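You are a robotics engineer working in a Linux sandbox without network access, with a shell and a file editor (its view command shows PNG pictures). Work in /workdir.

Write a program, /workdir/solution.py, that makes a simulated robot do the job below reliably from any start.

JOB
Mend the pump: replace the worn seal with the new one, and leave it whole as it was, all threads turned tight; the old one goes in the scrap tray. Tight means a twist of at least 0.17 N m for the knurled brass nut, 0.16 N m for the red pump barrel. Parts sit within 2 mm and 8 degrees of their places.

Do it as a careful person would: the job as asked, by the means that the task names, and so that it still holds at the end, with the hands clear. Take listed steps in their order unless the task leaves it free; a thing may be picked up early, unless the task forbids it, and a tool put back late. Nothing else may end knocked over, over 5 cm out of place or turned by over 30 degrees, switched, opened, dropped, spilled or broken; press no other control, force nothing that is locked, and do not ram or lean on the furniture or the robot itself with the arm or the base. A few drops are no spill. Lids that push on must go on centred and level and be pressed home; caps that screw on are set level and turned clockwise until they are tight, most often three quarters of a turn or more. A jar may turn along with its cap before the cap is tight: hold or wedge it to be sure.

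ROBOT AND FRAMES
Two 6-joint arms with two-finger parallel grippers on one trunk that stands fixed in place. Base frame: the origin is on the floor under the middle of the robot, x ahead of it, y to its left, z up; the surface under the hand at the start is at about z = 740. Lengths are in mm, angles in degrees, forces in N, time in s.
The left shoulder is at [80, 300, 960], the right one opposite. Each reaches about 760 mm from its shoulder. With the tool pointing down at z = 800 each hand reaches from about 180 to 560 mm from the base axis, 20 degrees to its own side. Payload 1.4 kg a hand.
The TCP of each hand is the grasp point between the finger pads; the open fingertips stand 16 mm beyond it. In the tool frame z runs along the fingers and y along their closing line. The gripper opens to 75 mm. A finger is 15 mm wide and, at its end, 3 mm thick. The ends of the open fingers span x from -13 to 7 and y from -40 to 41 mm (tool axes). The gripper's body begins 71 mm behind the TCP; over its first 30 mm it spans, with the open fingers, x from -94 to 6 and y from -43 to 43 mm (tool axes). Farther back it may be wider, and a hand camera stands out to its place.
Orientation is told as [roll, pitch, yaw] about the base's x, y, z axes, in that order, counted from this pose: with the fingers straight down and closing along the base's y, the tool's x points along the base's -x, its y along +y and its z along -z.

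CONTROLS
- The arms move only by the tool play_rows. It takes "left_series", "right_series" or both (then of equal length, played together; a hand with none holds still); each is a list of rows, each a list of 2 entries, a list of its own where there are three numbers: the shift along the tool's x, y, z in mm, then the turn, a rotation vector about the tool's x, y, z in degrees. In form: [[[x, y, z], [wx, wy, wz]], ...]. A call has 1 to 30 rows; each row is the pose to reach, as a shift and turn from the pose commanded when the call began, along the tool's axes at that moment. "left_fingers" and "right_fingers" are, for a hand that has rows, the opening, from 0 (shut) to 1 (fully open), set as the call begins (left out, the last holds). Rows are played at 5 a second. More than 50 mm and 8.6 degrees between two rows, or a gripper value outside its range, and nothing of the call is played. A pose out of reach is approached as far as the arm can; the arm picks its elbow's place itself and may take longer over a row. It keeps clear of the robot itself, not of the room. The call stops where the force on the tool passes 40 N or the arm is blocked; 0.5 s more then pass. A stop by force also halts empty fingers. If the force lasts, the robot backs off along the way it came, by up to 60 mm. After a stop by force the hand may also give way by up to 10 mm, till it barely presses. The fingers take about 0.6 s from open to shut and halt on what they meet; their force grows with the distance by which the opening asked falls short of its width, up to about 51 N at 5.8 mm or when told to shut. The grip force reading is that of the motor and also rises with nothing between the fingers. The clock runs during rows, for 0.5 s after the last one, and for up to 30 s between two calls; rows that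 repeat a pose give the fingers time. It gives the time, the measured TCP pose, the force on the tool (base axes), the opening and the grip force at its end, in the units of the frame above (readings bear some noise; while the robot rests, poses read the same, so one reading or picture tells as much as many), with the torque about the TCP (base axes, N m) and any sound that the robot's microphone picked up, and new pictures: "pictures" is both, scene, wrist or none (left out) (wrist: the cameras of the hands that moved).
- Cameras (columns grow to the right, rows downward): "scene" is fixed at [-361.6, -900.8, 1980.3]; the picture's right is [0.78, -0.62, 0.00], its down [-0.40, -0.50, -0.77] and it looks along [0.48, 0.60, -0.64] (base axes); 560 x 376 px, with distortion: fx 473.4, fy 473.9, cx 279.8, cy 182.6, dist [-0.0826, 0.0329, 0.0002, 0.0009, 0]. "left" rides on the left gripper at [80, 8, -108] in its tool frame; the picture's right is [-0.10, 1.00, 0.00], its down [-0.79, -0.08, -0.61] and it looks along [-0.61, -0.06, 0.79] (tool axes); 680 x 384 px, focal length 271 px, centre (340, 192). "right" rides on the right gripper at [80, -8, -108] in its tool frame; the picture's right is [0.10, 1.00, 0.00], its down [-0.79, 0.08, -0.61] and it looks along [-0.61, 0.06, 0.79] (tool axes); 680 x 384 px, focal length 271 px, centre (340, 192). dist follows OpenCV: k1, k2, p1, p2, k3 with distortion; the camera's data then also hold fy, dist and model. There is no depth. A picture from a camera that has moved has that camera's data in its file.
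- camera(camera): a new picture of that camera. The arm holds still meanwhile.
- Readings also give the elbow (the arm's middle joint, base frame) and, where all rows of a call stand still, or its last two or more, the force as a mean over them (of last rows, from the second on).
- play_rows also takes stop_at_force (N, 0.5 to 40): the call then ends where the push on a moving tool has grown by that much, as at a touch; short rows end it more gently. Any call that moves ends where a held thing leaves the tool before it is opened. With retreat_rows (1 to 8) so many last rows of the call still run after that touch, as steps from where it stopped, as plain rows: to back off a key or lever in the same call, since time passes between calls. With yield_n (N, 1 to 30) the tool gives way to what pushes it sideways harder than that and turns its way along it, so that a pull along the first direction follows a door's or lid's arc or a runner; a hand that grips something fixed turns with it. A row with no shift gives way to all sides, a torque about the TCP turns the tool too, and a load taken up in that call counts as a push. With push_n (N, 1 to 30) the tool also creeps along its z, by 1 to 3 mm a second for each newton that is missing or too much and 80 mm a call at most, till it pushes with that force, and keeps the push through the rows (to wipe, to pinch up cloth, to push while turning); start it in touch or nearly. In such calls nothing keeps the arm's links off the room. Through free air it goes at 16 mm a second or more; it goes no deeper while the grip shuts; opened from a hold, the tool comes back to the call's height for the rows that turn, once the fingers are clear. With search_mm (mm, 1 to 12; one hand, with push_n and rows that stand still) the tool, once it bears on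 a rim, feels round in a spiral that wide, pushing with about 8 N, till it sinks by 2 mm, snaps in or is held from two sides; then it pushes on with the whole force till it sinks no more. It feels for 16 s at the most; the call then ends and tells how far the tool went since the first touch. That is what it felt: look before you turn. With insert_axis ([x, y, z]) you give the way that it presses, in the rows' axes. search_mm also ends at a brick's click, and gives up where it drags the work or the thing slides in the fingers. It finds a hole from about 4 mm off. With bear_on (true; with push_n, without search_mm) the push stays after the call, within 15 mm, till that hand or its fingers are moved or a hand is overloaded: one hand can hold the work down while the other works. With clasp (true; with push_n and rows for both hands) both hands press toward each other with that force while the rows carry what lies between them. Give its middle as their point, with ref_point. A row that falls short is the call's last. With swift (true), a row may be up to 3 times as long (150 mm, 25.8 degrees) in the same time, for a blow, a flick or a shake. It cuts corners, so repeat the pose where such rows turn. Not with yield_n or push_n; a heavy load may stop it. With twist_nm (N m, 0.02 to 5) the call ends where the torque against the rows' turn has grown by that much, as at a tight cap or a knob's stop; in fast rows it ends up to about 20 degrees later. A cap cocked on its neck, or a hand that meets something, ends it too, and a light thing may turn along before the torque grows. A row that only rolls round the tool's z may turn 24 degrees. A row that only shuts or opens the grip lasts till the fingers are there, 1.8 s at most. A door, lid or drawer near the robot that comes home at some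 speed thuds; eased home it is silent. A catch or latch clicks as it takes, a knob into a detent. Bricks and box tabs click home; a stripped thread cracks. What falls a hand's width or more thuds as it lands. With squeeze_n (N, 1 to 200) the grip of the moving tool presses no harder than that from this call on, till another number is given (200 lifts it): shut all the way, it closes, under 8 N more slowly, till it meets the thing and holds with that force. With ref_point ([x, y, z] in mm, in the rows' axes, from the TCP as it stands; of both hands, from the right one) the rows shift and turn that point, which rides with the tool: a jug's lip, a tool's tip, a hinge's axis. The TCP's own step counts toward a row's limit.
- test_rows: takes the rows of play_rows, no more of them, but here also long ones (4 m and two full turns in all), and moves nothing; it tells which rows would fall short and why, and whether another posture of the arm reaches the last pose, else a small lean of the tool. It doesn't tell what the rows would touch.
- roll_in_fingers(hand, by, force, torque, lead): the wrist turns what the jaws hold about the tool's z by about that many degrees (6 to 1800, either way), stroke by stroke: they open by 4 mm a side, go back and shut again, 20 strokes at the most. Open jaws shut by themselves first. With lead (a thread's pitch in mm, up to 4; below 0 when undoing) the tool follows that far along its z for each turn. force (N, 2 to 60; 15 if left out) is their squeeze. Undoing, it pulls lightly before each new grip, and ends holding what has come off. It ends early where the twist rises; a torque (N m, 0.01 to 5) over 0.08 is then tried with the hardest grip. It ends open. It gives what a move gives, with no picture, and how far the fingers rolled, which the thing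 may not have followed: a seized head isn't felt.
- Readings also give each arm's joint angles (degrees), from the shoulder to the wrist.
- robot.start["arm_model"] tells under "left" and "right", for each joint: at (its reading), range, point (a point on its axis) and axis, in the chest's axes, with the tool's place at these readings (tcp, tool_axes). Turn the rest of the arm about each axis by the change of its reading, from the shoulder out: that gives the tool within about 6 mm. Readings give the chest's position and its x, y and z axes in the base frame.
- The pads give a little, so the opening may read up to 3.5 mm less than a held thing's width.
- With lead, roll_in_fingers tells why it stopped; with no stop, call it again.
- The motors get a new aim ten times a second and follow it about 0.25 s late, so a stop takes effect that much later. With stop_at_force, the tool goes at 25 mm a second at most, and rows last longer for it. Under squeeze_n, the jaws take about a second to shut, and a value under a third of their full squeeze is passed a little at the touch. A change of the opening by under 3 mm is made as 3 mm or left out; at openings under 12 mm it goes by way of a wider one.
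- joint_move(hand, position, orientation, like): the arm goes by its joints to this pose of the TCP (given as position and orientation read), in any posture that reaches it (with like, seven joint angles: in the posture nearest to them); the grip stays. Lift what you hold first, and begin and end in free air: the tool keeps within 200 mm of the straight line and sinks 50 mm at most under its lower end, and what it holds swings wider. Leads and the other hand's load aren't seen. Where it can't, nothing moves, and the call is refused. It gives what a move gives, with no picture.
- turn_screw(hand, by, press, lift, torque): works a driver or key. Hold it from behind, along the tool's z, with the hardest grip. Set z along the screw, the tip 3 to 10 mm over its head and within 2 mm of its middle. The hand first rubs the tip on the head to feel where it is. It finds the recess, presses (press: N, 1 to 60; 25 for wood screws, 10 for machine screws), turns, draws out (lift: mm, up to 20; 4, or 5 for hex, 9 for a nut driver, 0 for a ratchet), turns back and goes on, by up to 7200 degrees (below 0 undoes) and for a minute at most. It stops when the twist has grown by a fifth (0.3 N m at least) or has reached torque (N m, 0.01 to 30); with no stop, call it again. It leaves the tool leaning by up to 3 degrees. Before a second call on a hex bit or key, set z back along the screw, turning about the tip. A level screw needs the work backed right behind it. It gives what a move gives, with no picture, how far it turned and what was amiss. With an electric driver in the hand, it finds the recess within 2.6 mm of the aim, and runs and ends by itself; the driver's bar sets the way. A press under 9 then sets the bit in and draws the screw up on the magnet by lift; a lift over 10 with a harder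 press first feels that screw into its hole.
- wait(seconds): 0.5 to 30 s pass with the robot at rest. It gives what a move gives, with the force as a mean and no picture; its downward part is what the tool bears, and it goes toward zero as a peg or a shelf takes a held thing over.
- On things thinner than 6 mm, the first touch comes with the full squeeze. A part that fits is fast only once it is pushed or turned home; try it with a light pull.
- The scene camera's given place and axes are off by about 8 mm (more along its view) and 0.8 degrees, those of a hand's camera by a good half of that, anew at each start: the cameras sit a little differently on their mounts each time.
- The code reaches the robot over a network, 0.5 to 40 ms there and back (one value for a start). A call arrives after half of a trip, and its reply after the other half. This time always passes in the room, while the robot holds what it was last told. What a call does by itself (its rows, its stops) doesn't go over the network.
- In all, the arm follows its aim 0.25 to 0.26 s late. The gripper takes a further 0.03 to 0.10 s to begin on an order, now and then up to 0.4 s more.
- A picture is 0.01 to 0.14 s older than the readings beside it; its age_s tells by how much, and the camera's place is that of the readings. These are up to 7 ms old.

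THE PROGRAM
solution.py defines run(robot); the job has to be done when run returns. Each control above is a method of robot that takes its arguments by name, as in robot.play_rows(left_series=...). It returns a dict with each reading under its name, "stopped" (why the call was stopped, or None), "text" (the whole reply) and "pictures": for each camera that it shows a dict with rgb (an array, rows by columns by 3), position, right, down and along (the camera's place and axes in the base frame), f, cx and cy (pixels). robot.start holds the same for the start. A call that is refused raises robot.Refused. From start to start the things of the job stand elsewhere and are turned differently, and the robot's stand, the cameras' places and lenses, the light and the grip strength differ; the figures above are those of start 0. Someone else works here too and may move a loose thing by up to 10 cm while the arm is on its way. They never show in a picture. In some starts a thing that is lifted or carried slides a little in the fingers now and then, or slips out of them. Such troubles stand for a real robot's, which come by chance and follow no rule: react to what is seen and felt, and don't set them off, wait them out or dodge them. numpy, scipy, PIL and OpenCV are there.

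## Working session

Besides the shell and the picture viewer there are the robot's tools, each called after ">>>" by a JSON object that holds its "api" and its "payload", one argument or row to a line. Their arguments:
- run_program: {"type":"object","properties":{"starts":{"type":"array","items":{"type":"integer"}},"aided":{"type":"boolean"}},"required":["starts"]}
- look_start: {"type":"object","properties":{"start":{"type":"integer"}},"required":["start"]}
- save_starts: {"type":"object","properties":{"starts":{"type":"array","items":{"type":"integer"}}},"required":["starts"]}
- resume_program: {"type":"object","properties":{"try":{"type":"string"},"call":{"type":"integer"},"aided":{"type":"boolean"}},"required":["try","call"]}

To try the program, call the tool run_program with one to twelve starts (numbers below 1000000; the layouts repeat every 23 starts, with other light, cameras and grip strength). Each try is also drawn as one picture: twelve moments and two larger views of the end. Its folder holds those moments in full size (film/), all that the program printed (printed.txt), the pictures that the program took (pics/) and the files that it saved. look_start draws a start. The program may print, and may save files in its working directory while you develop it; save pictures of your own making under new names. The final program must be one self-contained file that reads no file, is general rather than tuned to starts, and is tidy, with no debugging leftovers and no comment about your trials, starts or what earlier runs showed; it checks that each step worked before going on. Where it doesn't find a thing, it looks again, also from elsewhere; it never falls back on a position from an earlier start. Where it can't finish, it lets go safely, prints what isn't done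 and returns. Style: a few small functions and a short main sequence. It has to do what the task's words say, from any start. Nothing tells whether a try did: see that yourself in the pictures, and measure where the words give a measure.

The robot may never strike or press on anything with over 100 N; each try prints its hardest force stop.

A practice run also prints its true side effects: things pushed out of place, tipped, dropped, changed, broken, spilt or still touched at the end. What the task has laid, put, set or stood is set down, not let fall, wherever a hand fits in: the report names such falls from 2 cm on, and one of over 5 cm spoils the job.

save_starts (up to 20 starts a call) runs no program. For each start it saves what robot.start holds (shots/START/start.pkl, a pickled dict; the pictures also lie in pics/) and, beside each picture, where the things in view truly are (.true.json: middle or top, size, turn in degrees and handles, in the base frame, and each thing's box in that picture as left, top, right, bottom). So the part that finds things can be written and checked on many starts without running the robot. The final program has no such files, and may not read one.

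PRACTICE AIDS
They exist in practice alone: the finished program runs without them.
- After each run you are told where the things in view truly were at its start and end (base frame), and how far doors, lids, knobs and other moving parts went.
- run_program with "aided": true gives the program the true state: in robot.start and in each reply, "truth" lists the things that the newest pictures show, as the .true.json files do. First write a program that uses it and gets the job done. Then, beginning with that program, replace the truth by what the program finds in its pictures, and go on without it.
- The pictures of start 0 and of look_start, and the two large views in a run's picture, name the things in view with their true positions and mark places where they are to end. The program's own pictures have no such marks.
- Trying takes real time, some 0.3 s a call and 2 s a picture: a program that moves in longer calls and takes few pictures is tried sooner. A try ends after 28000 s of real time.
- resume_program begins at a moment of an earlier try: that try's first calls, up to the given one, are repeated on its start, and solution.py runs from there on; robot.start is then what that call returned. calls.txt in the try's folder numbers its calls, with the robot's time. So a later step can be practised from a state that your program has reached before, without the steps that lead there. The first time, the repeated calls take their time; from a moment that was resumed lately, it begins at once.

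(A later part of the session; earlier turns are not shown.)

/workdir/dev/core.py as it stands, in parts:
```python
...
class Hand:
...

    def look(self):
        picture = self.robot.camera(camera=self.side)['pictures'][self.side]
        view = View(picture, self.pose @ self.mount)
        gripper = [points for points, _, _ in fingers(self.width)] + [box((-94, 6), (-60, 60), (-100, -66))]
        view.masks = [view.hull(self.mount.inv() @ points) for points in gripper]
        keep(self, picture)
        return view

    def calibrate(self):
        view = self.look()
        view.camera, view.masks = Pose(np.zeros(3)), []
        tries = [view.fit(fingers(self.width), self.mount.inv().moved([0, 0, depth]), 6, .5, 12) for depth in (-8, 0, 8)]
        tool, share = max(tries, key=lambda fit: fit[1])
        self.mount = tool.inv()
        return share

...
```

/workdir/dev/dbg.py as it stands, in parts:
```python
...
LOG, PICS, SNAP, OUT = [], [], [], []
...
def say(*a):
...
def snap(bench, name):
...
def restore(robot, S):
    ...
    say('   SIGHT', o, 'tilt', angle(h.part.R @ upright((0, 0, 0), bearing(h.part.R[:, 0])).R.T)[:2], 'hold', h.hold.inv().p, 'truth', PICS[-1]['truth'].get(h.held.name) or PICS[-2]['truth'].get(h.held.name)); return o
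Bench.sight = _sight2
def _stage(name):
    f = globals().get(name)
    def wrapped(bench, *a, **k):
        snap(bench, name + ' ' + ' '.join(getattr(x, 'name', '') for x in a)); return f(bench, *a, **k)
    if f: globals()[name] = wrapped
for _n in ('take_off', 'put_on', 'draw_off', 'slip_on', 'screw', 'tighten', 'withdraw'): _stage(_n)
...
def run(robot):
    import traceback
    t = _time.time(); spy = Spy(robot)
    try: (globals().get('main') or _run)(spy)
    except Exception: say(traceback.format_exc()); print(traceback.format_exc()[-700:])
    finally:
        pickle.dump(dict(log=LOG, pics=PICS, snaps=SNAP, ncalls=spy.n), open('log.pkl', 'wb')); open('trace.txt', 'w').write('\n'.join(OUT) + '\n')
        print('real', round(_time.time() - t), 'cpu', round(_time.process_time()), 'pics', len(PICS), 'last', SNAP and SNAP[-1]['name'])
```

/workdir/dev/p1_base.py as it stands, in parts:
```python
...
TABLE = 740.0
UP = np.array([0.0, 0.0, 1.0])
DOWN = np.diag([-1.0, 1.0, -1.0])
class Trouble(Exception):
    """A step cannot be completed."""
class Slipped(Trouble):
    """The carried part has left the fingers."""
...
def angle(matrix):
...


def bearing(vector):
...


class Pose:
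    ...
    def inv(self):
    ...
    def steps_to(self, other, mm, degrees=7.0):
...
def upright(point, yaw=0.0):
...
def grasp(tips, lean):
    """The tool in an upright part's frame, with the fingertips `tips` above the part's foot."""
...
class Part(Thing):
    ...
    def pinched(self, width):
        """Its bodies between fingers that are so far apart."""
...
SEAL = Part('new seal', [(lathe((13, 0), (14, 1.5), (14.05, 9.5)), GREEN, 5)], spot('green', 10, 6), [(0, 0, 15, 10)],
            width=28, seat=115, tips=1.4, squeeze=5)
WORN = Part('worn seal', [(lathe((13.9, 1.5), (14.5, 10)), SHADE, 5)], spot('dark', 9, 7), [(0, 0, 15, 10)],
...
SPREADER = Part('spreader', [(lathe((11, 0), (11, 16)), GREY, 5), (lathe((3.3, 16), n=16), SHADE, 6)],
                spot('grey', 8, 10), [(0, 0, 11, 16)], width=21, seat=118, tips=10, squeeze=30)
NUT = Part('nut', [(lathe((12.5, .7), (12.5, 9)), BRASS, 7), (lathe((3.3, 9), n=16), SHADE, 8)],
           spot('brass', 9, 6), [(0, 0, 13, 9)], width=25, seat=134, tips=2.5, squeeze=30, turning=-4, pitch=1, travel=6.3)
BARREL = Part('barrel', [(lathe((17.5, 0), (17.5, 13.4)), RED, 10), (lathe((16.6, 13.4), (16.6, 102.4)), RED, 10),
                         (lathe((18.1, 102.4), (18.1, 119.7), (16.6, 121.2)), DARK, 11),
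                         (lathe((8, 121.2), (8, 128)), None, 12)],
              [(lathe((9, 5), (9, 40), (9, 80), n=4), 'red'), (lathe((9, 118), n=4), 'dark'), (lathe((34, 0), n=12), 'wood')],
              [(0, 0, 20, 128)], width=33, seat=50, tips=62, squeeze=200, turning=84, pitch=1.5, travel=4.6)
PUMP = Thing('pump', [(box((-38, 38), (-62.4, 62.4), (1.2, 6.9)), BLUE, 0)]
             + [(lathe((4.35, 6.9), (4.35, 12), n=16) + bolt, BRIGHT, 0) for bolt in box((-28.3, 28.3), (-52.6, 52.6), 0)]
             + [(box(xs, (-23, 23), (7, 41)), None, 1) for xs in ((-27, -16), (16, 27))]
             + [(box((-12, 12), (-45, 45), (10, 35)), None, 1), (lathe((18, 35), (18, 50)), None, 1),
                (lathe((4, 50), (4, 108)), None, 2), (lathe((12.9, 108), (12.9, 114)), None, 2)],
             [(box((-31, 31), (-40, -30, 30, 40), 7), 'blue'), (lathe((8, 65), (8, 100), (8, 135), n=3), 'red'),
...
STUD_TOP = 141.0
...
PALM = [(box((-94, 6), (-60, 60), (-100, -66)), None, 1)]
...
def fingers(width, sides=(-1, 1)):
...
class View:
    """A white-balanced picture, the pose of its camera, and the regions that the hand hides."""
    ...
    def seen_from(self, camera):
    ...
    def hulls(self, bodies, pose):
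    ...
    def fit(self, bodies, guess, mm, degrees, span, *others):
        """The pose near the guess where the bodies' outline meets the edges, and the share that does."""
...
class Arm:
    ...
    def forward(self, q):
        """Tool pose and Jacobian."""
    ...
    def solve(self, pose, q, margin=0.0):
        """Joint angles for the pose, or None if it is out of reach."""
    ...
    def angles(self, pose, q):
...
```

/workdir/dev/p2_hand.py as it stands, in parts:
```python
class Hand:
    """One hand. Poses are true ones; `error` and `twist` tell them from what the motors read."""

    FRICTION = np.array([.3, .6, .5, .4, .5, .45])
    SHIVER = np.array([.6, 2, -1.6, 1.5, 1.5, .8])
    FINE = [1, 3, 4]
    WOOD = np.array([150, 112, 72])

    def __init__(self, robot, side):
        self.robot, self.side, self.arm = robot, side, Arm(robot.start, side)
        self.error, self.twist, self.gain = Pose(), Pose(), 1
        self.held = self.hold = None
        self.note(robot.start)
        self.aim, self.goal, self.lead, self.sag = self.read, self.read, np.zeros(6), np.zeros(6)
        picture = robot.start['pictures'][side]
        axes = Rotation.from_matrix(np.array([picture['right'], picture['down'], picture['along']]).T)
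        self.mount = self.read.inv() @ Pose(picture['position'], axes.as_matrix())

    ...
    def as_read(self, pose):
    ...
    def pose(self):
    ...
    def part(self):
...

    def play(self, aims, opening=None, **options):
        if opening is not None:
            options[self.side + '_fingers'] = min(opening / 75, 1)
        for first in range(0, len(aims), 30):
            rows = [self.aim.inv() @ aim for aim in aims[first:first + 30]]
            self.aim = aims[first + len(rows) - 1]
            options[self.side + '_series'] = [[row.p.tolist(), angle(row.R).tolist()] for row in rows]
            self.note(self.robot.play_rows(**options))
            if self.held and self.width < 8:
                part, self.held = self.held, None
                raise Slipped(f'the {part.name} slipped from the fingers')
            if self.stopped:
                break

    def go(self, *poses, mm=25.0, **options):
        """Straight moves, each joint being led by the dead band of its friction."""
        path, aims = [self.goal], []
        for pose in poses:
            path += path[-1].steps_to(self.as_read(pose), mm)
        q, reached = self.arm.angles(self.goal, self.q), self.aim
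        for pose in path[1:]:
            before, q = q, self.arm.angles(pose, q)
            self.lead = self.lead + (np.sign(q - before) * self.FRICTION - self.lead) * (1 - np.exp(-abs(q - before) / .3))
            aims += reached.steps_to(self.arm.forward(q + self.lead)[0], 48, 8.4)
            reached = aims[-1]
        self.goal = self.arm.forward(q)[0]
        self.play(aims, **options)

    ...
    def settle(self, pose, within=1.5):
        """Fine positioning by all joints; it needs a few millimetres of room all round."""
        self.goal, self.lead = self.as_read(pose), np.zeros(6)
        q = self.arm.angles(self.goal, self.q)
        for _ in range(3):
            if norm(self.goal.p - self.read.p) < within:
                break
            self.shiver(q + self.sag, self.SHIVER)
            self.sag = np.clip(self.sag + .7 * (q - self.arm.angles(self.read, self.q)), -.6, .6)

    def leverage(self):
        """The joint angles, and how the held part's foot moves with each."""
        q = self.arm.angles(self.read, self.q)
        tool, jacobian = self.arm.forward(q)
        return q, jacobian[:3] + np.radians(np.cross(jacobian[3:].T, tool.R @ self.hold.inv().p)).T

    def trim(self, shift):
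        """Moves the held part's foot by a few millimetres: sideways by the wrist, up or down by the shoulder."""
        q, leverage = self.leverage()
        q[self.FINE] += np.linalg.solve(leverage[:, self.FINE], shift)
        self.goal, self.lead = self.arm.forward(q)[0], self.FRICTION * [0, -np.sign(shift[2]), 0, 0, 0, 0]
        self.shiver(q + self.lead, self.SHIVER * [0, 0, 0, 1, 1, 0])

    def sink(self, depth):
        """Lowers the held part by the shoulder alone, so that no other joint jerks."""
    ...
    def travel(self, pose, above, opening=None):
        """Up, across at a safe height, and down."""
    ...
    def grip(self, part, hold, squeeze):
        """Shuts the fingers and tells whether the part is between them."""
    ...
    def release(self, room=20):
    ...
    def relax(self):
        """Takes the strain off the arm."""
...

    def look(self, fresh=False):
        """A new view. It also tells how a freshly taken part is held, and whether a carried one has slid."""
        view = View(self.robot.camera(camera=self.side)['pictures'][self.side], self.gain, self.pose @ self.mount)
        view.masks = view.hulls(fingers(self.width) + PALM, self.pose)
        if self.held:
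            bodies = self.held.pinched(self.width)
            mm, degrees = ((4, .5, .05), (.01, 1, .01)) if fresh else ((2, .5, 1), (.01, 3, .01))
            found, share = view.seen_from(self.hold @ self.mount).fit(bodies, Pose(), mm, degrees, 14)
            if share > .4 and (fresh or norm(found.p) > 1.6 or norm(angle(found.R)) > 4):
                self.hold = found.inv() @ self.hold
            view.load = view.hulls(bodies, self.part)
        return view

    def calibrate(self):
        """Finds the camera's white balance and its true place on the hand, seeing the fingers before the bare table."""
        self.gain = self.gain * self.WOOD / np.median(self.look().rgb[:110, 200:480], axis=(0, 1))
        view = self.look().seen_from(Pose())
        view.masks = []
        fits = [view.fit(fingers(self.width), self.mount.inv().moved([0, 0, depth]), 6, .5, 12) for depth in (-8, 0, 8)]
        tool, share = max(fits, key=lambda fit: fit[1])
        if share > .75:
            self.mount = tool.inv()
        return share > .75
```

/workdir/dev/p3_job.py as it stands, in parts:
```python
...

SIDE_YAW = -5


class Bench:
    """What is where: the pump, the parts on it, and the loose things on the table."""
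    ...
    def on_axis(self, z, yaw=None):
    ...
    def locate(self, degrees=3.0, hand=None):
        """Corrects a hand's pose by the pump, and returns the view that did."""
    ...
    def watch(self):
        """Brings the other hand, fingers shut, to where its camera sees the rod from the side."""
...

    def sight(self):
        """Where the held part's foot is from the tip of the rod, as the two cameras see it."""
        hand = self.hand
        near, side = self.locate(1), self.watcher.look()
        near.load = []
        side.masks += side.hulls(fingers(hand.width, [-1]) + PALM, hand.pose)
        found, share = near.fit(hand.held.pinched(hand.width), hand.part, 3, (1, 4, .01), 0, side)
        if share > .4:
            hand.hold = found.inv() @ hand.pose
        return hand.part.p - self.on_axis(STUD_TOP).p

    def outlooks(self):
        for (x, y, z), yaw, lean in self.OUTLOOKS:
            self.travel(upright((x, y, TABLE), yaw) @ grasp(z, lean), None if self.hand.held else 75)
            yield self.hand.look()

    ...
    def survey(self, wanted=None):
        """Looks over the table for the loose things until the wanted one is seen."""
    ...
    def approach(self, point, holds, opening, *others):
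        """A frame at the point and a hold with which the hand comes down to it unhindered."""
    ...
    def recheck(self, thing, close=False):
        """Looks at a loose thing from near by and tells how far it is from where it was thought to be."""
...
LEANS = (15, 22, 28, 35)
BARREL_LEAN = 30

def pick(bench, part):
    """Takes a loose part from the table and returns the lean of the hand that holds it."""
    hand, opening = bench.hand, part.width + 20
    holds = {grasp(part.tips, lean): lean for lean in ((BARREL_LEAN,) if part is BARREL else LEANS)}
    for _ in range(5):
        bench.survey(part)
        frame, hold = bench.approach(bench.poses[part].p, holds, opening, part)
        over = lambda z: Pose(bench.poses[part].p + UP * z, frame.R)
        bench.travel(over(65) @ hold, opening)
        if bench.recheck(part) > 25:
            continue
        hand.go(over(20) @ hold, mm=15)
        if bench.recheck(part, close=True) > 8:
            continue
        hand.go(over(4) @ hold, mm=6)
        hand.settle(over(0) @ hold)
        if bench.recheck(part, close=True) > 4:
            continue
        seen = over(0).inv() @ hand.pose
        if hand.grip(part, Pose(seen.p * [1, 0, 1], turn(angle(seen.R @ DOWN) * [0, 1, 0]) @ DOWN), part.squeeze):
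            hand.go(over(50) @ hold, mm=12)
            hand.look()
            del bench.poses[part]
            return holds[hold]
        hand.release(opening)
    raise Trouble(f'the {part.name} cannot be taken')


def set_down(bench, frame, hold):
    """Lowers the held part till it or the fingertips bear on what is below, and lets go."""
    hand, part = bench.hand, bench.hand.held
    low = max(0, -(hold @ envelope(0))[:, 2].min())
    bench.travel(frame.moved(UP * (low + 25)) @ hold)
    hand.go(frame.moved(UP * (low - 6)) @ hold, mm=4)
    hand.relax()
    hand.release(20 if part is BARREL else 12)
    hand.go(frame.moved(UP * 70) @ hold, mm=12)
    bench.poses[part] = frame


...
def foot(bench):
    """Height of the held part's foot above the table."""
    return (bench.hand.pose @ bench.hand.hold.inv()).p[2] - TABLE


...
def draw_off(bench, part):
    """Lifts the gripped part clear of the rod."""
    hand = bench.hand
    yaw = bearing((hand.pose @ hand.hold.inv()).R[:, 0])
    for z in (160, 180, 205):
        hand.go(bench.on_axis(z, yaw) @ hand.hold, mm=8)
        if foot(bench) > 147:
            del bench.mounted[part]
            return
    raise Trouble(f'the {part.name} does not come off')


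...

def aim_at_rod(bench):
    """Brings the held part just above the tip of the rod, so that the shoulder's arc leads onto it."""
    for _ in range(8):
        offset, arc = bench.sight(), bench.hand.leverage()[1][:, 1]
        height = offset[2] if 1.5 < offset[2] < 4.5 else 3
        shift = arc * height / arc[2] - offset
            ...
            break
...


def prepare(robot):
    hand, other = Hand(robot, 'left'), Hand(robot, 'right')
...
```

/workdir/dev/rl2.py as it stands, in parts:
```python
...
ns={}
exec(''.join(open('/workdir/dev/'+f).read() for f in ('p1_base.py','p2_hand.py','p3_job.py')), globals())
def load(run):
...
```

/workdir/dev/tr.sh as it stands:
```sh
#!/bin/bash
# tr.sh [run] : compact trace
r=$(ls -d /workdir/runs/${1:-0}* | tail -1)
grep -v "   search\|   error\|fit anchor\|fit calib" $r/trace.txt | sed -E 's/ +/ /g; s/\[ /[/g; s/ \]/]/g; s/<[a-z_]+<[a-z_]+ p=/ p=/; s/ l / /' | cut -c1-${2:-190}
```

```bash
cd /workdir/dev; ./tr.sh 0 200 | sed -n '/SNAP over stud/,$p' | grep -v "fit look\|pic [0-9]* sight\|pic.*locate<sight\|fit sight"
```

```text
==== SNAP over stud 562.4
 SIGHT [0.69 1.42 14.07] tilt [-0.35 -0.76] hold [1.94 -0.17 19.97] truth ([477.0, 106.0, 899.0], -24.0, 2)
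 565.7 shiver p=[474.7 107.3 902.4] o=[-0.3 -18.8 -4.9] miss=[-0.2 -0.5 1.1] F=[-1.3, 0.4, -0.5] Tz=-0.02 w=25.4 g=1.1 part=[479.3 106.6 142.9]
 SIGHT [0.52 0.73 1.92] tilt [0.45 0.73] hold [2.12 -0.1 19.75] truth ([477.0, 106.0, 887.0], -24.0, 3)
 569.0 shiver p=[474.1 106.9 902.3] o=[-0.5 -18.6 -4.9] miss=[0.6 -0.3 0.] F=[-2.7, 1.3, -1.2] Tz=0.0 w=25.4 g=1.1 part=[478.4 106.2 142.9]
 SIGHT [-0.63 -0.54 1.76] tilt [0.02 0.49] hold [1.97 -0.15 19.92] truth ([476.0, 105.0, 887.0], -24.0, 3)
 572.3 shiver p=[475.2 106.3 901.9] o=[-0.6 -19. -4.9] miss=[-0.7 0.5 0.4] F=[-0.4, 0.0, 0.2] Tz=0.03 w=25.4 g=0.6 part=[479.8 105.5 142.4]
 SIGHT [1.02 -0.79 0.91] tilt [0.33 -0.77] hold [2.05 -0.07 20.14] truth ([478.0, 104.0, 886.0], -23.0, 2)
 575.6 shiver p=[474.5 107. 901.5] o=[-0.4 -18.7 -4.9] miss=[0.1 -0.5 2.2] F=[-1.2, 0.9, 0.8] Tz=0.05 w=27.7 g=5.7 part=[479. 106.4 141.8]
 SIGHT [0.06 0.27 -0.33] tilt [-0.05 -1.8] hold [2.61 -0.17 21.17] truth ([477.0, 105.0, 884.0], -20.0, 2)
 579.6 shiver p=[473.8 106.3 902.] o=[-0.4 -19. -4.9] miss=[1. 0.4 2.9] F=[7.4, -2.9, 0.2] Tz=-0.05 w=27.7 g=6.0 part=[478.2 105.6 141.1]
 SIGHT [0.05 0.2 -0.34] tilt [-0.8 -1.97] hold [2.59 -0.22 21.18] truth ([477.0, 105.0, 884.0], -20.0, 2)
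 583.5 shiver p=[475. 108. 901.3] o=[-0.6 -19. -4.6] miss=[-0.2 -1.2 3.5] F=[5.2, -2.9, -0.8] Tz=-0.01 w=27.7 g=6.1 part=[479.4 107.2 140.5]
 SIGHT [0.09 0.18 -0.3] tilt [-1.09 -2.64] hold [2.5 -0.23 21.23] truth ([477.0, 105.0, 884.0], -20.0, 2)
 587.4 shiver p=[474.3 107.2 901.6] o=[-0.6 -19.3 -4.7] miss=[0.3 -0.4 3.3] F=[3.2, -2.7, -1.5] Tz=0.0 w=27.7 g=5.3 part=[478.9 106.4 140.7]
 SIGHT [0.06 0.17 -0.4] tilt [-1.18 -2.39] hold [2.54 -0.25 21.27] truth ([477.0, 105.0, 884.0], -20.0, 2)
 591.2 shiver p=[474.3 107.4 901.4] o=[-0.9 -19.3 -4.7] miss=[0.3 -0.5 3.5] F=[-0.9, -0.4, -1.1] Tz=0.06 w=27.7 g=5.8 part=[478.8 106.4 140.5]
 593.5 sink p=[473.9 106.5 900.8] o=[-0.8 -19.1 -4.8] miss=[-0.4 1.3 -5.3] F=[2.9, -2.7, 3.5] Tz=-0.04 w=27.7 g=5.7 part=[478.4 105.6 139.9]
 SIGHT [0.17 0.16 -0.42] tilt [-0.99 -2.62] hold [2.5 -0.24 21.32] truth ([477.0, 105.0, 884.0], -20.0, 2)
==== SNAP landed 593.5
 597.3 shiver<trim p=[474.7 107.7 901.7] o=[-0.7 -19.4 -4.6] miss=[-0.4 -0.5 -0.2] F=[-0.6, -0.1, 0.0] Tz=0.02 w=27.7 g=5.8 part=[479.4 106.8 140.8]
 SIGHT [0.09 0.2 -0.39] tilt [-0.82 -2.4] hold [2.55 -0.21 21.26] truth ([477.0, 105.0, 884.0], -20.0, 2)
 598.2 p=[474.1 106.8 901.5] o=[-0.7 -19.3 -4.6] miss=[-0.2 -0.1 -0.2] F=[1.3, 0.0, 0.0] Tz=0.0 w=27.3 g=10.3 part=[478.7 105.9 140.6]
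 SIGHT [0.08 0.03 -0.44] tilt [-1.35 -2.52] hold [2.59 -0.36 21.24] truth ([477.0, 105.0, 884.0], -20.0, 2)
 599.5 go p=[474.2 107.5 901.3] o=[-0.9 -19.9 -4.5] miss=[-2.1 0.7 -3.8] F=[5.0, -1.8, 2.6] Tz=0.04 w=27.3 g=10.5 part=[479. 106.4 140.4]
 SIGHT [0.03 0.1 -0.33] tilt [-1.49 -3.19] hold [2.68 -0.31 21.04] truth ([477.0, 105.0, 884.0], -20.0, 3)
 600.9 go p=[474. 107.4 900.5] o=[-1.1 -20.5 -4.4] miss=[-4. 1.8 -7.] F=[5.3, -3.5, 3.2] Tz=-0.03 w=27.3 g=10.9 part=[478.8 106.3 139.8]
 SIGHT [0.29 -0.2 -1.26] tilt [-2.23 -3.94] hold [2.53 -0.48 21.29] truth ([477.0, 105.0, 883.0], -20.0, 3)
 602.2 go p=[474.2 107.3 898.9] o=[-1.5 -21.2 -4.4] miss=[-6.4 2.9 -9.4] F=[5.3, -3.1, 5.9] Tz=-0.04 w=27.3 g=11.0 part=[479.4 105.8 138.1]
 SIGHT [0.48 -0.23 -2.64] tilt [-2.63 -4.81] hold [2.49 -0.45 21.31] truth ([477.0, 105.0, 882.0], -20.0, 4)
 603.5 go p=[473.5 107. 895.8] o=[-1.7 -21.7 -4.3] miss=[-7.9 4.2 -10.3] F=[7.3, -3.9, 3.9] Tz=-0.06 w=27.3 g=10.8 part=[479. 105.5 135.1]
 SIGHT [0.3 -0.14 -6.33] tilt [-2.62 -5.18] hold [2.59 -0.4 21.21] truth ([477.0, 105.0, 878.0], -20.0, 4)
 604.9 go p=[473.3 108.3 891.9] o=[-1.8 -22. -4.2] miss=[-9.9 3.9 -10.4] F=[6.9, -2.9, 5.1] Tz=0.02 w=27.3 g=10.8 part=[478.8 106.9 131.3]
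 SIGHT [-0.06 0.1 -9.44] tilt [-2.64 -5.86] hold [2.52 -0.37 21.24] truth ([476.0, 105.0, 875.0], -20.0, 5)
 606.4 go p=[473. 107.7 889.] o=[-2.2 -22.7 -4.1] miss=[-12.3 5.8 -12.5] F=[4.4, -2.4, 3.3] Tz=-0.03 w=27.3 g=10.4 part=[478.7 106.1 128.4]
 SIGHT [0.02 0.06 -12.35] tilt [-3.15 -7.28] hold [2.42 -0.37 21.39] truth ([476.0, 105.0, 873.0], -20.0, 5)
 607.9 go p=[472.3 107.7 885.6] o=[-2.4 -23.4 -4.1] miss=[-14.3 7. -14.1] F=[4.2, -3.4, 3.5] Tz=0.0 w=27.3 g=10.6 part=[478.5 106. 125.]
 SIGHT [0.15 0.08 -16.05] tilt [-3.42 -8.99] hold [2.38 -0.26 21.45] truth ([476.0, 105.0, 869.0], -20.0, 6)
==== SNAP pushed 607.9
```

```bash
cd /workdir/dev; python - <<'E'
s=open('p1_base.py').read()
s=s.replace("width=28, seat=115, tips=1.4, squeeze=5)","width=28, seat=115, tips=1.4, squeeze=1)")
s=s.replace("width=21, seat=118, tips=10, squeeze=30)","width=21, seat=118, tips=10.5, squeeze=30)")
s=s.replace("width=25, seat=134, tips=2.5, squeeze=30,","width=25, seat=134, tips=1.4, squeeze=30,")
open('p1_base.py','w').write(s)

s=open('p2_hand.py').read()
s=s.replace("    SHIVER = np","    SOFTNESS = np.degrees(np.degrees(1e-3)) / np.array([80, 80, 80, 10, 10, 10])\n    SHIVER = np")
s=s.replace('''    def go(self, *poses, mm=25.0, **options):
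        """Straight moves, each joint being led by the dead band of its friction."""''','''    def go(self, *poses, mm=25.0, degrees=7.0, push=0.0, **options):
        """Straight moves. Each joint is led by the dead band of its friction, and by what a downward push bends it."""''')
s=s.replace("path[-1].steps_to(self.as_read(pose), mm)","path[-1].steps_to(self.as_read(pose), mm, degrees)")
s=s.replace("            aims += reached.steps_to(self.arm.forward(q + self.lead)[0], 48, 8.4)","            bend = -push * self.leverage(q)[2] * self.SOFTNESS if push else 0\n            aims += reached.steps_to(self.arm.forward(q + self.lead + bend)[0], 48, 8.4)")
s=s.replace('''    def leverage(self):
        """The joint angles, and how the held part's foot moves with each."""
        q = self.arm.angles(self.read, self.q)
        tool, jacobian = self.arm.forward(q)
        return q, jacobian''','''    def leverage(self, q):
        """How the held part's foot moves with each joint."""
        tool, jacobian = self.arm.forward(q)
        return jacobian''')
s=s.replace('''        q, leverage = self.leverage()
        q[self.FINE] += np.linalg.solve(leverage[:, self.FINE], shift)''','''        q = self.arm.angles(self.read, self.q)
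        q[self.FINE] += np.linalg.solve(self.leverage(q)[:, self.FINE], shift)''')
s=s.replace('''        q, leverage = self.leverage()
        q[1] -= depth / leverage[2, 1]
        aim = self.arm.angles(self.aim, self.q)
''','''        q, aim = self.arm.angles(self.read, self.q), self.arm.angles(self.aim, self.q)
        q[1] -= depth / self.leverage(q)[2, 1]
''')
s=s.replace("        self.held = self.hold = None\n","        self.held = self.hold = None\n")
s=s.replace('''            found, share = view.seen_from(self.hold @ self.mount).fit(bodies, Pose(), mm, degrees, 14)
''','''            found, share = view.seen_from(self.hold @ self.mount).fit(bodies, Pose(), mm, degrees, 14)
''')
open('p2_hand.py','w').write(s)

s=open('p3_job.py').read()
s=s.replace('''"""Where the held part's foot is from the tip of the rod, as the two cameras see it."""''','''"""Where the held part's foot is from the foot of the pump, as the two cameras see it."""''')
s=s.replace("return hand.part.p - self.on_axis(STUD_TOP).p","return hand.part.p - self.poses[PUMP].p")
s=s.replace('''    def sight(self):''','''    def unwatch(self):
        self.watcher.go(WATCHER_REST)

    def sight(self):''')
s=s.replace("SIDE_YAW = -5\n","SIDE_YAW = -5\nWATCHER_REST = upright((310, -360, TABLE)) @ grasp(200, 0)\n")
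a=s.index("def pick("); b=s.index("def set_down(")
s=s[:a]+'''def pick(bench, part):
    """Takes a loose part from the table."""
    hand, opening = bench.hand, part.width + 20
    holds = [grasp(part.tips, lean) for lean in ((BARREL_LEAN,) if part is BARREL else LEANS)]
    for attempt in range(5):
        if attempt or part not in bench.poses:
            bench.survey(part)
        frame, hold = bench.approach(bench.poses[part].p, holds, opening, part)
        over = lambda z: Pose(bench.poses[part].p + UP * z, frame.R)
        bench.travel(over(65) @ hold, opening)
        if bench.recheck(part) > 25:
            continue
        hand.go(over(18) @ hold, mm=15)
        if bench.recheck(part, close=True) > 8:
            continue
        hand.settle(over(14 if part.tips < 3 else 0) @ hold, 2)
        if bench.recheck(part, close=True) > 5:
            continue
        if part.tips < 3:
            hand.go(over(-6) @ hold, mm=4)
        hand.play([hand.aim] * 2, part.width - 2.6, squeeze_n=200)
        if hand.grip(part, hold, part.squeeze):
            hand.look(fresh=True)
            hand.go(over(50) @ hold, mm=12)
            hand.look()
            del bench.poses[part]
            return
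        hand.release(opening)
    raise Trouble(f'the {part.name} cannot be taken')


'''+s[b:]
s=s.replace("    return (bench.hand.pose @ bench.hand.hold.inv()).p[2] - TABLE","    return bench.hand.part.p[2] - TABLE")
s=s.replace("bearing((hand.pose @ hand.hold.inv()).R[:, 0])","bearing(hand.part.R[:, 0])")
a=s.index("def aim_at_rod("); b=s.index("def prepare(")
s=s[:a]+'''def land(bench, top):
    """Sets the held part down, well centred, on what reaches up to that height."""
    hand = bench.hand
    bench.sight()
    hand.settle(bench.on_axis(top + 13, SIDE_YAW) @ hand.hold, 2.5)
    for attempt in range(7):
        offset, arc = bench.sight() - UP * top, hand.leverage(hand.q)[:, 1]
        height = min(offset[2], 5) if offset[2] < 6 else 4
        shift = arc * height / arc[2] - offset
        if norm(shift[:2]) < .4 + .1 * attempt and offset[2] < 6:
            break
        hand.trim(shift * [1, 1, offset[2] >= 6])
    hand.sink(offset[2] + 2)


def press(bench, z):
    """Pushes the held part down the rod, harder only while it sticks, and tells whether it got to that height."""
    hand, push, step, at = bench.hand, 4, 2, bench.sight()
    while at[2] > z + 1 and push < 28 and norm(at[:2]) < 2:
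        hand.go(bench.on_axis(max(z, at[2] - step), SIDE_YAW) @ hand.hold, mm=4, push=push)
        before, at = at, bench.sight()
        push, step = (push + 4, 2) if at[2] > before[2] - 1.5 else (max(2, push - 2), 20)
    return at[2] <= z + 1


def slip_on(bench, part):
    hand = bench.hand
    top = NUT.seat + 9 if part is BARREL else STUD_TOP
    bench.travel(bench.on_axis(top + 18, SIDE_YAW) @ hand.hold)
    bench.watch()
    for _ in range(4):
        land(bench, top)
        if press(bench, max(top - 6, part.seat + part.travel)):
            hand.play([hand.aim], 0, squeeze_n=max(25, part.squeeze))
            if press(bench, part.seat + part.travel):
                return
        hand.go(bench.on_axis(top + 22, SIDE_YAW) @ hand.hold, mm=6)
    raise Trouble(f'the {part.name} does not go on')


def put_on(bench, part):
    hand = bench.hand
    pick(bench, part)
    slip_on(bench, part)
    hand.go(bench.on_axis(part.seat, SIDE_YAW) @ hand.hold, push=12)
    bench.sight()
    hand.relax()
    hand.release(16)
    bench.mounted[part] = part.seat
    hand.go(bench.on_axis(165, SIDE_YAW) @ hand.hold, mm=10)
    bench.unwatch()


'''+s[b:]
open('p3_job.py','w').write(s)
E
cat > e20.py <<'E'
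def main(robot):
    bench = restore(robot, S); hand = bench.hand
    w = bench.watcher
    w.go(upright((290, -320, TABLE)) @ grasp(130, -6), opening=75); say('calibrated', w.calibrate(), w.gain)
    bench.unwatch()
    bench.poses[SPREADER] = upright((320, 191, TABLE)); bench.poses[NUT] = upright((301, 112, TABLE))
    put_on(bench, SEAL)
    put_on(bench, SPREADER)
    snap(bench, 'before nut')
    pick(bench, NUT)
    slip_on(bench, NUT)
    snap(bench, 'nut on tip')
E
cat > t.sh <<'E'
#!/bin/bash
# t.sh run from-pattern [width]: very compact trace
./tr.sh $1 400 | sed -n "/$2/,\$p" | grep -v "fit look\|pic [0-9]* [a-z<_]*$\|pic.*locate\|fit sight" | sed -E 's/ o=\[/ o[/; s/ p=\[[^]]*\]//; s/miss=/m/; s/F=\[[^,]*,[^,]*, ([^]]*)\]/Fz=\1/; s/ truth \(\[([^]]*)\], [^,]*, ([0-9]*)\)/ T \1 t\2/; s/\.0,/,/g; s/ hold \[[^]]*\] T/ T/' | cut -c1-${3:-150}
E
chmod +x t.sh; python res.py 014 8 e20.py
```

```text
014_start1 stripped 525.3 call 252 (252, 525.3, 'play_rows')
```

>>> {"api": "resume_program", "payload": {
  "try": "014_start1",
  "call": 252,
  "aided": true
}}

```text
start 1: the program ran to its end; ended at 618 s after 99 calls; force stops 0; side effects: pp spreader is still touched; picture: runs/027_start1/film.png
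truly, at the start (base frame, mm): new seal middle [538.0, 7.0, 745.0], turned -40.0 degrees; red pump barrel middle [477.0, 105.0, 854.0], turned -90.0 degrees; scrap top [358.0, -49.0, 744.0], turned 162.0 degrees; brush wheel middle [437.0, -290.0, 756.0], turned -75.0 degrees; front orange clip middle [432.0, -433.0, 776.0], turned to 80.0 degrees (shut 0.0, open 80.0); brush wheel middle [517.0, -300.0, 756.0], turned -84.0 degrees; paddle wheel middle [512.0, -235.0, 756.0], turned -100.0 degrees; black handle middle [470.0, -180.0, 751.0], turned -86.0 degrees; blue cleaner tub middle [461.0, -425.0, 764.0], turned -90.0 degrees; back orange clip middle [512.0, -433.0, 776.0], turned to 80.0 degrees (shut 0.0, open 80.0); yellow sponge middle [437.0, -550.0, 767.0], turned -76.0 degrees; scrap tray middle [358.0, -49.0, 751.0], turned 162.0 degrees; leaflet middle [726.0, -425.0, 873.0], turned -90.0 degrees; clear cleaner lid middle [517.0, -615.0, 758.0], turned -87.0 degrees; leaflet middle [739.0, 32.0, 873.0], turned -96.0 degrees
truly, at the end (base frame, mm): new seal middle [477.0, 105.0, 874.0], turned -22.0 degrees; white spreader middle [402.0, 139.0, 901.0], turned -75.0 degrees; knurled brass nut middle [300.0, 111.0, 744.0], turned -125.0 degrees; red pump barrel middle [393.0, 369.0, 804.0], turned 62.0 degrees; worn seal middle [362.0, -47.0, 749.0], turned -122.0 degrees; scrap top [358.0, -49.0, 744.0], turned 162.0 degrees; black handle middle [470.0, -180.0, 751.0], turned -86.0 degrees; paddle wheel middle [512.0, -235.0, 756.0], turned -100.0 degrees; scrap tray middle [358.0, -49.0, 751.0], turned 162.0 degrees; leaflet middle [739.0, 32.0, 873.0], turned -96.0 degrees; brush wheel middle [517.0, -300.0, 756.0], turned -84.0 degrees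; brush wheel middle [437.0, -290.0, 756.0], turned -75.0 degrees; blue cleaner tub middle [461.0, -425.0, 764.0], turned -90.0 degrees; leaflet middle [726.0, -425.0, 873.0], turned -90.0 degrees
truly, parts that move: front orange clip turns from 0 (shut) to 80 (open) degrees: 80 at the start, 80 to 80 on the way, 80 at the end; back orange clip turns from 0 (shut) to 80 (open) degrees: 80 at the start, 80 to 80 on the way, 80 at the end
.forward(q + amplitude * (1 - k / 12) * (-1) ** k)[0] for k in range(13)])
    ~~~~~~~~~^^^^^^^^^^^^^^^^^^^^^^^^^^^^^^^^^^^^^^^^^^^^^^^^^^^^^^^^^^^^^^^^^^^^^^^^^^^^^^^^^^^^
  File "solution.py", line 408, in play
    self.note(self.robot.play_rows(**options))
              ~~~~~~~~~~~~~~~~~~~~^^^^^^^^^^^
  File "solution.py", line 924, in f
    s.n += 1; s.last = getattr(s.r, k)(**kw); return s.last
                       ~~~~~~~~~~~~~~~^^^^^^
           ~~~~~~~~~~~~^^
Refused: row 1 steps farther than a row can; nothing moved

real 98 cpu 4 pics 52 last slip_on spreader
```

```bash
cd /workdir/dev; ./t.sh 0 "SNAP put_on" | grep -v " r go\|shiver\|go<travel"
```

```text
==== SNAP put_on new seal 528.1
 529.5 go o[0.1 -14.2 -49.9] m[-0.5 -1.1 5.8] Fz=-3.5 Tz=0.0 w=39.4 g=0.1
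 532.8 go o[-0.2 -22.4 -16.2] m[-2. 0.3 -2.4] Fz=0.2 Tz=-0.12 w=48.4 g=0.0
 fit recheck 0.93 d [-4.68 1.25 4.71] [0.32 0.06 -0.]
 534.1 go o[-0.2 -22.3 -16.] m[-1.6 -0.7 -3.5] Fz=1.8 Tz=0.02 w=48.4 g=0.0
 fit recheck 1.0 d [-0.7 -0.08 -1.43] [0.04 0.4 0.]
 fit recheck 1.0 d [-0.68 -2.11 0.96] [0.16 0.17 0.]
 542.0 go o[-0.1 -22.5 -16.2] m[-1.6 -0.6 -4.8] Fz=5.2 Tz=-0.03 w=48.0 g=0.0
 543.2 pick<put_on o[-0.1 -22.5 -16.2] m[-1.6 -0.5 -5.] Fz=2.2 Tz=-0.03 w=25.4 g=1.0
 543.9 grip o[-0.1 -22.5 -16.2] m[-1.6 -0.5 -5.] Fz=1.9 Tz=-0.01 w=25.4 g=1.4
 pic 5 pick<put_on hold [4.48 -0. 16.39] [-0. -23.37 0.] part [537.31 9.82 3.25] T 538, 9, 745.0 t0
 545.6 go o[0.2 -21.4 -16.3] m[0.7 -2.2 8.3] Fz=-2.9 Tz=-0.04 w=25.4 g=0.6 part=[534.7 11.7 45.9]
 pic 6 pick<put_on hold [2.39 -0.23 19.73] [-0. -21.23 -0.] part [537.7 10.58 43.56] T 536, 10, 786.0 t1
==== SNAP slip_on new seal 545.6
 547.3 go o[0.2 -20.8 -16.] m[-0.1 -2.8 12.4] Fz=-1.6 Tz=0.04 w=25.4 g=1.9 part=[523. 20.8 145.5]
 549.5 go o[0. -20.5 -5.] m[-0.9 -0.4 4.] Fz=0.9 Tz=-0.08 w=25.4 g=1.1 part=[479.4 106.5 155.]
 SIGHT [-1.95 -3.51 155.64] tilt [1.05 -0.62] T 475, 102, 899.0 t2
 SIGHT [0.8 0.94 153.55] tilt [0.42 -0.29] T 478, 106, 897.0 t2
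 SIGHT [0.57 -0.2 143.74] tilt [0.73 1.13] T 477, 105, 887.0 t3
 561.8 sink o[-0.9 -18.6 -4.6] m[-0.6 0.3 -2.3] Fz=2.9 Tz=0.06 w=25.4 g=1.5 part=[479.3 106. 141.3]
 SIGHT [0.32 -0.25 141.66] tilt [0.4 1.65] T 477, 105, 885.0 t4
 563.6 go o[-1.3 -19.6 -4.7] m[0.9 0.9 7.5] Fz=2.9 Tz=-0.03 w=26.9 g=9.3 part=[477.6 105.2 132.1]
 SIGHT [0.94 -0.42 139.83] tilt [-1.65 0.92] T 477, 105, 884.0 t4
 565.6 go o[0.1 -20.7 -5.2] m[-1.2 1.3 -2.3] Fz=4.0 Tz=-0.02 w=28.1 g=4.5 part=[480. 104.7 137.4]
 SIGHT [1.74 -0.75 139.01] tilt [-1.28 2.91] T 477, 105, 884.0 t6
 567.1 go o[2.5 -20. -6.3] m[12.5 -2. 21.2] Fz=-1.6 Tz=-0.1 w=24.6 g=1.2 part=[465.7 108.2 115.4]
 SIGHT [-13.28 1.33 114.73] tilt [1.07 3.52] T 477, 105, 884.0 t9
 568.2 slip_on<put_on o[2.3 -19.9 -6.1] m[12.9 -1.1 20.9] Fz=-1.8 Tz=-0.03 w=25.0 g=37.2 part=[465.1 106.6 115.]
 SIGHT [-12.94 0.88 114.72] tilt [0.75 3.93] T 477, 105, 883.0 t13
 569.4 go<put_on o[2.1 -20.5 -5.9] m[11.8 -1.6 11.3] Fz=11.6 Tz=0.02 w=25.7 g=25.8 part=[466.5 107.8 103.3]
 SIGHT [-13.2 0.74 105.01] tilt [0.62 1.84] T 478, 104, 874.0 t12
 571.1 relax<put_on o[2.1 -21.9 -5.9] m[-1.3 0.2 -1.6] Fz=0.7 Tz=0.02 w=25.7 g=25.7 part=[466.9 106.7 106.6]
 572.1 release<put_on o[2.1 -21.9 -5.9] m[-1.2 0.4 -1.6] Fz=0.6 Tz=-0.02 w=41.7 g=0.1
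 574.0 go<put_on o[1.7 -23.3 -5.4] m[-0.2 -0.3 2.3] Fz=-0.8 Tz=0.05 w=41.7 g=0.1
==== SNAP put_on spreader 577.6
 578.3 go o[1.8 -23.2 -5.4] m[-0. -0.8 4.] Fz=-4.7 Tz=0.12 w=41.7 g=0.0
 581.5 go o[0.1 -14.8 -22.7] m[-1. -0.9 0.2] Fz=4.3 Tz=0.06 w=41.7 g=0.0
 fit recheck 0.82 d [1.11 3.42 1.01] [0.35 -0.25 -0.]
 582.9 go o[0.1 -14.6 -22.7] m[1. -1.2 0.3] Fz=1.6 Tz=0.06 w=41.7 g=0.1
 fit recheck 0.79 d [-0.97 -0.18 -0.32] [0.38 0.14 0.]
 fit recheck 0.74 d [1.45 -1.67 -1.37] [0.54 -0.05 -0.]
 587.6 pick<put_on o[-0.1 -15.3 -22.9] m[-0.9 0.5 -0.7] Fz=0.0 Tz=0.01 w=19.9 g=16.0
 588.3 grip o[0. -15.3 -22.9] m[-0.9 0.5 -0.7] Fz=0.9 Tz=0.01 w=19.5 g=27.8
 pic 30 pick<put_on hold [3.91 -0.06 25.96] [0. -13.66 0.] part [320.48 190.94 1.4] T 319, 191, 748.0 t0
 589.9 go o[-0. -14.9 -22.9] m[-0. -0.4 1.7] Fz=-3.4 Tz=-0.08 w=19.5 g=27.3 part=[320.9 190.2 47.6]
 pic 31 pick<put_on hold [3.91 -0.06 25.96] [0. -13.66 0.] part [320.89 190.18 47.59] T 320, 190, 794.0 t0
==== SNAP slip_on spreader 589.9
 591.6 go o[-0. -14.9 -22.8] m[-0.6 -1.2 1.9] Fz=-3.2 Tz=-0.01 w=19.5 g=28.1 part=[321.5 191. 156.1]
 594.3 go o[-0.3 -13.8 -5.1] m[-0. -0.2 -1.] Fz=-2.6 Tz=-0.08 w=19.5 g=27.9 part=[478.9 106.2 160.]
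 SIGHT [0.54 1.16 158.92] tilt [-0.82 -0.71] T 478, 106, 906.0 t2
 SIGHT [-1.37 -0.78 151.76] tilt [-0.19 0.21] T 476, 104, 899.0 t3
 SIGHT [1.25 -0.24 144.87] tilt [0.05 0.89] T 479, 105, 892.0 t3
 SIGHT [1.07 -0.19 143.84] tilt [-0.07 0.6] T 478, 105, 891.0 t3
 SIGHT [0.87 0.13 144.33] tilt [0.02 0.33] T 478, 105, 892.0 t3
 613.5 sink o[1.2 -11.4 -5.2] m[0.1 -0.1 -2.4] Fz=0.6 Tz=-0.02 w=19.5 g=27.8 part=[478.8 106.7 141.4]
 SIGHT [0.22 0.38 142.11] tilt [0.16 0.91] T 477, 105, 889.0 t4
 614.6 go o[1.1 -11.9 -5.2] m[0.6 0.9 7.6] Fz=-0.5 Tz=-0.04 w=19.5 g=26.9 part=[478. 105.2 132.5]
 SIGHT [0.52 0.18 132.43] tilt [-0.25 0.38] T 477, 105, 880.0 t3
 615.6 slip_on<put_on o[1. -11.9 -5.1] m[0.3 0.4 7.4] Fz=0.8 Tz=0.01 w=19.5 g=27.5 part=[479.6 106.8 132.6]
 SIGHT [3. 0.87 137.01] tilt [0.11 -19.08] T 477, 105, 880.0 t3
 617.3 go o[-0.7 7.5 -4.8] m[-1.4 -0.7 3.8] Fz=-0.6 Tz=0.1 w=19.5 g=27.4 part=[403.8 142.3 159.2]
 SIGHT [-77.91 35.61 154.27] tilt [0.71 18.95] T 402, 139, 901.0 t22
Traceback (most recent call last):
 File "solution.py", line 996, in run
 try: (globals().get('main') or _run)(spy)
 ~~~~~~~~~~~~~~~~~~~~~~~~~~~~~~~^^^^^
 File "solution.py", line 1009, in main
 put_on(bench, SPREADER)
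 ~~~~~~^^^^^^^^^^^^^^^^^
 File "solution.py", line 989, in wrapped
 snap(bench, name + ' ' + ' '.join(getattr(x, 'name', '') for x in a)); return f(bench, *a, **k)
 ~^^^^^^^^^^^^^^^^
 File "solution.py", line 871, in put_on
 slip_on(bench, part)
 ~~~~~~~^^^^^^^^^^^^^
 File "solution.py", line 989, in wrapped
 snap(bench, name + ' ' + ' '.join(getattr(x, 'name', '') for x in a)); return f(bench, *a, **k)
 ~^^^^^^^^^^^^^^^^
 File "solution.py", line 859, in slip_on
 land(bench, top)
 ~~~~^^^^^^^^^^^^
 File "solution.py", line 832, in land
 hand.settle(bench.on_axis(top + 13, SIDE_YAW) @ hand.hold, 2.5)
 ~~~~~~~~~~~^^^^^^^^^^^^^^^^^^^^^^^^^^^^^^^^^^^^^^^^^^^^^^^^^^^^
 File "solution.py", line 441, in settle
 self.play([self.arm.forward(q + amplitude * (1 - k / 12) * (-1) ** k)[0] for k in range(13)])
 ~~~~~~~~~^^^^^^^^^^^^^^^^^^^^^^^^^^^^^^^^^^^^^^^^^^^^^^^^^^^^^^^^^^^^^^^^^^^^^^^^^^^^^^^^^^^^
 File "solution.py", line 408, in play
 self.note(self.robot.play_rows(**options))
 ~~~~~~~~~~~~~~~~~~~~^^^^^^^^^^^
 File "solution.py", line 924, in f
 s.n += 1; s.last = getattr(s.r, k)(**kw); return s.last
 ~~~~~~~~~~~~~~~^^^^^^
Refused: row 1 steps farther than a row can; nothing moved
```

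```bash
cd /workdir/dev; python - <<'E'
s=open('p2_hand.py').read()
s=s.replace('''    def play(self, aims, opening=None, **options):
        if opening is not None:
            options[self.side + '_fingers'] = min(opening / 75, 1)
''','''    def play(self, aims, opening=None, **options):
        if opening is not None:
            options[self.side + '_fingers'] = min(opening / 75, 1)
        aims = [step for a, b in zip([self.aim, *aims], aims) for step in a.steps_to(b, 48, 8.4)]
''')
s=s.replace("        q, reached = self.arm.angles(self.goal, self.q), self.aim\n","        q = self.arm.angles(self.goal, self.q)\n")
s=s.replace('''            aims += reached.steps_to(self.arm.forward(q + self.lead + bend)[0], 48, 8.4)
            reached = aims[-1]
''','''            aims.append(self.arm.forward(q + self.lead + bend)[0])
''')
a=s.index("    def look(self"); b=s.index("    def calibrate(")
s=s[:a]+'''    def look(self):
        """A new view. It also tells whether the held part has slid in the fingers."""
        view = View(self.robot.camera(camera=self.side)['pictures'][self.side], self.gain, self.pose @ self.mount)
        view.masks = view.hulls(fingers(self.width) + PALM, self.pose)
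        if self.held:
            bodies = self.held.pinched(self.width)
            found, share = view.seen_from(self.hold @ self.mount).fit(bodies, Pose(), (2, .5, 1), (.01, 3, .01), 14)
            if share > .6 and norm(angle(found.R)) > 6:
                self.hold = found.inv() @ self.hold
            elif share > .6 and norm(found.p) > 1.6:
                self.hold = Pose(-found.p) @ self.hold
            view.load = view.hulls(bodies, self.part)
        return view

'''+s[b:]
open('p2_hand.py','w').write(s)

s=open('p3_job.py').read()
s=s.replace('''        found, share = near.fit(hand.held.pinched(hand.width), hand.part, 3, (1, 4, .01), 0, side)
        if share > .4:''','''        tilt = 2 if hand.held is BARREL else .01
        found, share = near.fit(hand.held.pinched(hand.width), hand.part, 3, (tilt, tilt, .01), 0, side)
        if share > .5:''')
s=s.replace('''    def outlooks(self):''','''    def gauge(self, part, z):
        """The height of a part that sits on the rod at about that height."""
        self.mounted.pop(part, None)
        views = self.locate(1), self.watcher.look()
        for view in views:
            view.masks += view.hulls(SEAL.bodies, self.on_axis(SEAL.seat)) if part is SPREADER else []
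        fits = [views[0].fit(part.bodies, self.on_axis(z + dz), (.3, .3, 4), .01, 0, views[1]) for dz in (0, 4, 9, 15, 22)]
        found, share = max(fits, key=lambda fit: fit[1])
        if share < .45:
            raise Slipped(f'the {part.name} is not on the rod')
        self.mounted[part] = found.p[2] - TABLE
        return self.mounted[part]

    def outlooks(self):''')
s=s.replace('''        if hand.grip(part, hold, part.squeeze):
            hand.look(fresh=True)
''','''        if hand.grip(part, grasp(part.tips, -angle(frame.R.T @ hand.pose.R @ DOWN)[1]), part.squeeze):
''')
a=s.index("    hand.sink(offset[2] + 2)"); b=s.index("def prepare(")
s=s[:a]+'''    hand.sink(offset[2] + 2)
    hand.trim(np.zeros(3))
    for _ in range(3):
        if hand.held is SEAL and hand.width < 27:
            hand.sink(1.5)
            hand.trim(np.zeros(3))
    return norm(bench.sight()[:2]) < 1.5 and (hand.held is not SEAL or hand.width >= 27)


def press(bench, z):
    """Pushes the held part down the rod, harder only while it sticks, and tells whether it got to that height."""
    hand, push, step = bench.hand, 4, 1
    hand.play([hand.aim], 0, squeeze_n=max(40, hand.held.squeeze))
    while foot(bench) > z + 1 and push < 30:
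        before = foot(bench)
        hand.go(bench.on_axis(max(z, before - step), SIDE_YAW) @ hand.hold, mm=4, push=push)
        bench.locate(1)
        if norm((hand.part.p - bench.poses[PUMP].p)[:2]) > 3:
            return False
        push, step = (push + 4, 1) if foot(bench) > before - 3 else (max(2, push - 3), 25)
    return foot(bench) <= z + 1


def slip_on(bench, part):
    hand = bench.hand
    top = NUT.seat + 9 if part is BARREL else STUD_TOP
    bench.travel(bench.on_axis(top + 18, SIDE_YAW) @ hand.hold)
    bench.watch()
    for _ in range(4):
        if land(bench, top) and press(bench, part.seat + part.travel):
            return
        hand.relax()
        hand.play([hand.aim], 0, squeeze_n=part.squeeze)
        hand.go(bench.on_axis(top + 22, SIDE_YAW) @ hand.hold, mm=6)
    raise Trouble(f'the {part.name} does not go on')


def put_on(bench, part):
    hand = bench.hand
    pick(bench, part)
    slip_on(bench, part)
    hand.go(bench.on_axis(part.seat, SIDE_YAW) @ hand.hold, push=12)
    hand.relax()
    hand.release(16)
    hand.go(bench.on_axis(165, SIDE_YAW) @ hand.hold, mm=10)
    bench.gauge(part, part.seat)
    bench.unwatch()


'''+s[b:]
open('p3_job.py','w').write(s)
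s=open('dbg.py').read()
s=s.replace("Bench.sight = _sight2\n","""Bench.sight = _sight2
_gauge = Bench.gauge
def _gauge2(b, part, z):
    o = _gauge(b, part, z); say('   GAUGE', part.name, float(o), 'truth', PICS[-1]['truth'].get(part.name) or PICS[-2]['truth'].get(part.name)); return o
Bench.gauge = _gauge2
""")
s=s.replace("print(traceback.format_exc()[-700:])","print(traceback.format_exc()[-200:])")
open('dbg.py','w').write(s)
E
sed -i 's/fit sight" |/fit sight\\|fit recheck\\|^ File\\|~~~\\|\\^\\^\\^" |/' t.sh; python res.py 014 8 e20.py
```

```text
014_start1 stripped 525.3 call 252 (252, 525.3, 'play_rows')
```

>>> {"api": "resume_program", "payload": {
  "try": "014_start1",
  "call": 252,
  "aided": true
}}

```text
start 1: the program ran to its end; ended at 732 s after 209 calls; force stops 0; side effects: pp nut is still touched; picture: runs/028_start1/film.png
truly, at the start (base frame, mm): new seal middle [538.0, 7.0, 745.0], turned -40.0 degrees; red pump barrel middle [477.0, 105.0, 854.0], turned -90.0 degrees; scrap top [358.0, -49.0, 744.0], turned 162.0 degrees; brush wheel middle [437.0, -290.0, 756.0], turned -75.0 degrees; front orange clip middle [432.0, -433.0, 776.0], turned to 80.0 degrees (shut 0.0, open 80.0); brush wheel middle [517.0, -300.0, 756.0], turned -84.0 degrees; paddle wheel middle [512.0, -235.0, 756.0], turned -100.0 degrees; black handle middle [470.0, -180.0, 751.0], turned -86.0 degrees; blue cleaner tub middle [461.0, -425.0, 764.0], turned -90.0 degrees; back orange clip middle [512.0, -433.0, 776.0], turned to 80.0 degrees (shut 0.0, open 80.0); yellow sponge middle [437.0, -550.0, 767.0], turned -76.0 degrees; scrap tray middle [358.0, -49.0, 751.0], turned 162.0 degrees; leaflet middle [726.0, -425.0, 873.0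], turned -90.0 degrees; clear cleaner lid middle [517.0, -615.0, 758.0], turned -87.0 degrees; leaflet middle [739.0, 32.0, 873.0], turned -96.0 degrees
truly, at the end (base frame, mm): new seal middle [477.0, 105.0, 860.0], turned -27.0 degrees; white spreader middle [477.0, 105.0, 866.0], turned -73.0 degrees; knurled brass nut middle [477.0, 105.0, 884.0], turned -89.0 degrees; red pump barrel middle [393.0, 369.0, 804.0], turned 62.0 degrees; black handle middle [470.0, -180.0, 751.0], turned -86.0 degrees; scrap tray middle [358.0, -49.0, 751.0], turned 162.0 degrees; paddle wheel middle [512.0, -235.0, 756.0], turned -100.0 degrees; leaflet middle [739.0, 32.0, 873.0], turned -96.0 degrees; brush wheel middle [517.0, -300.0, 756.0], turned -84.0 degrees; brush wheel middle [437.0, -290.0, 756.0], turned -75.0 degrees; blue cleaner tub middle [461.0, -425.0, 764.0], turned -90.0 degrees; leaflet middle [726.0, -425.0, 873.0], turned -90.0 degrees
truly, parts that move: front orange clip turns from 0 (shut) to 80 (open) degrees: 80 at the start, 80 to 80 on the way, 80 at the end; back orange clip turns from 0 (shut) to 80 (open) degrees: 80 at the start, 80 to 80 on the way, 80 at the end
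real 236 cpu 8 pics 100 last nut on tip
```

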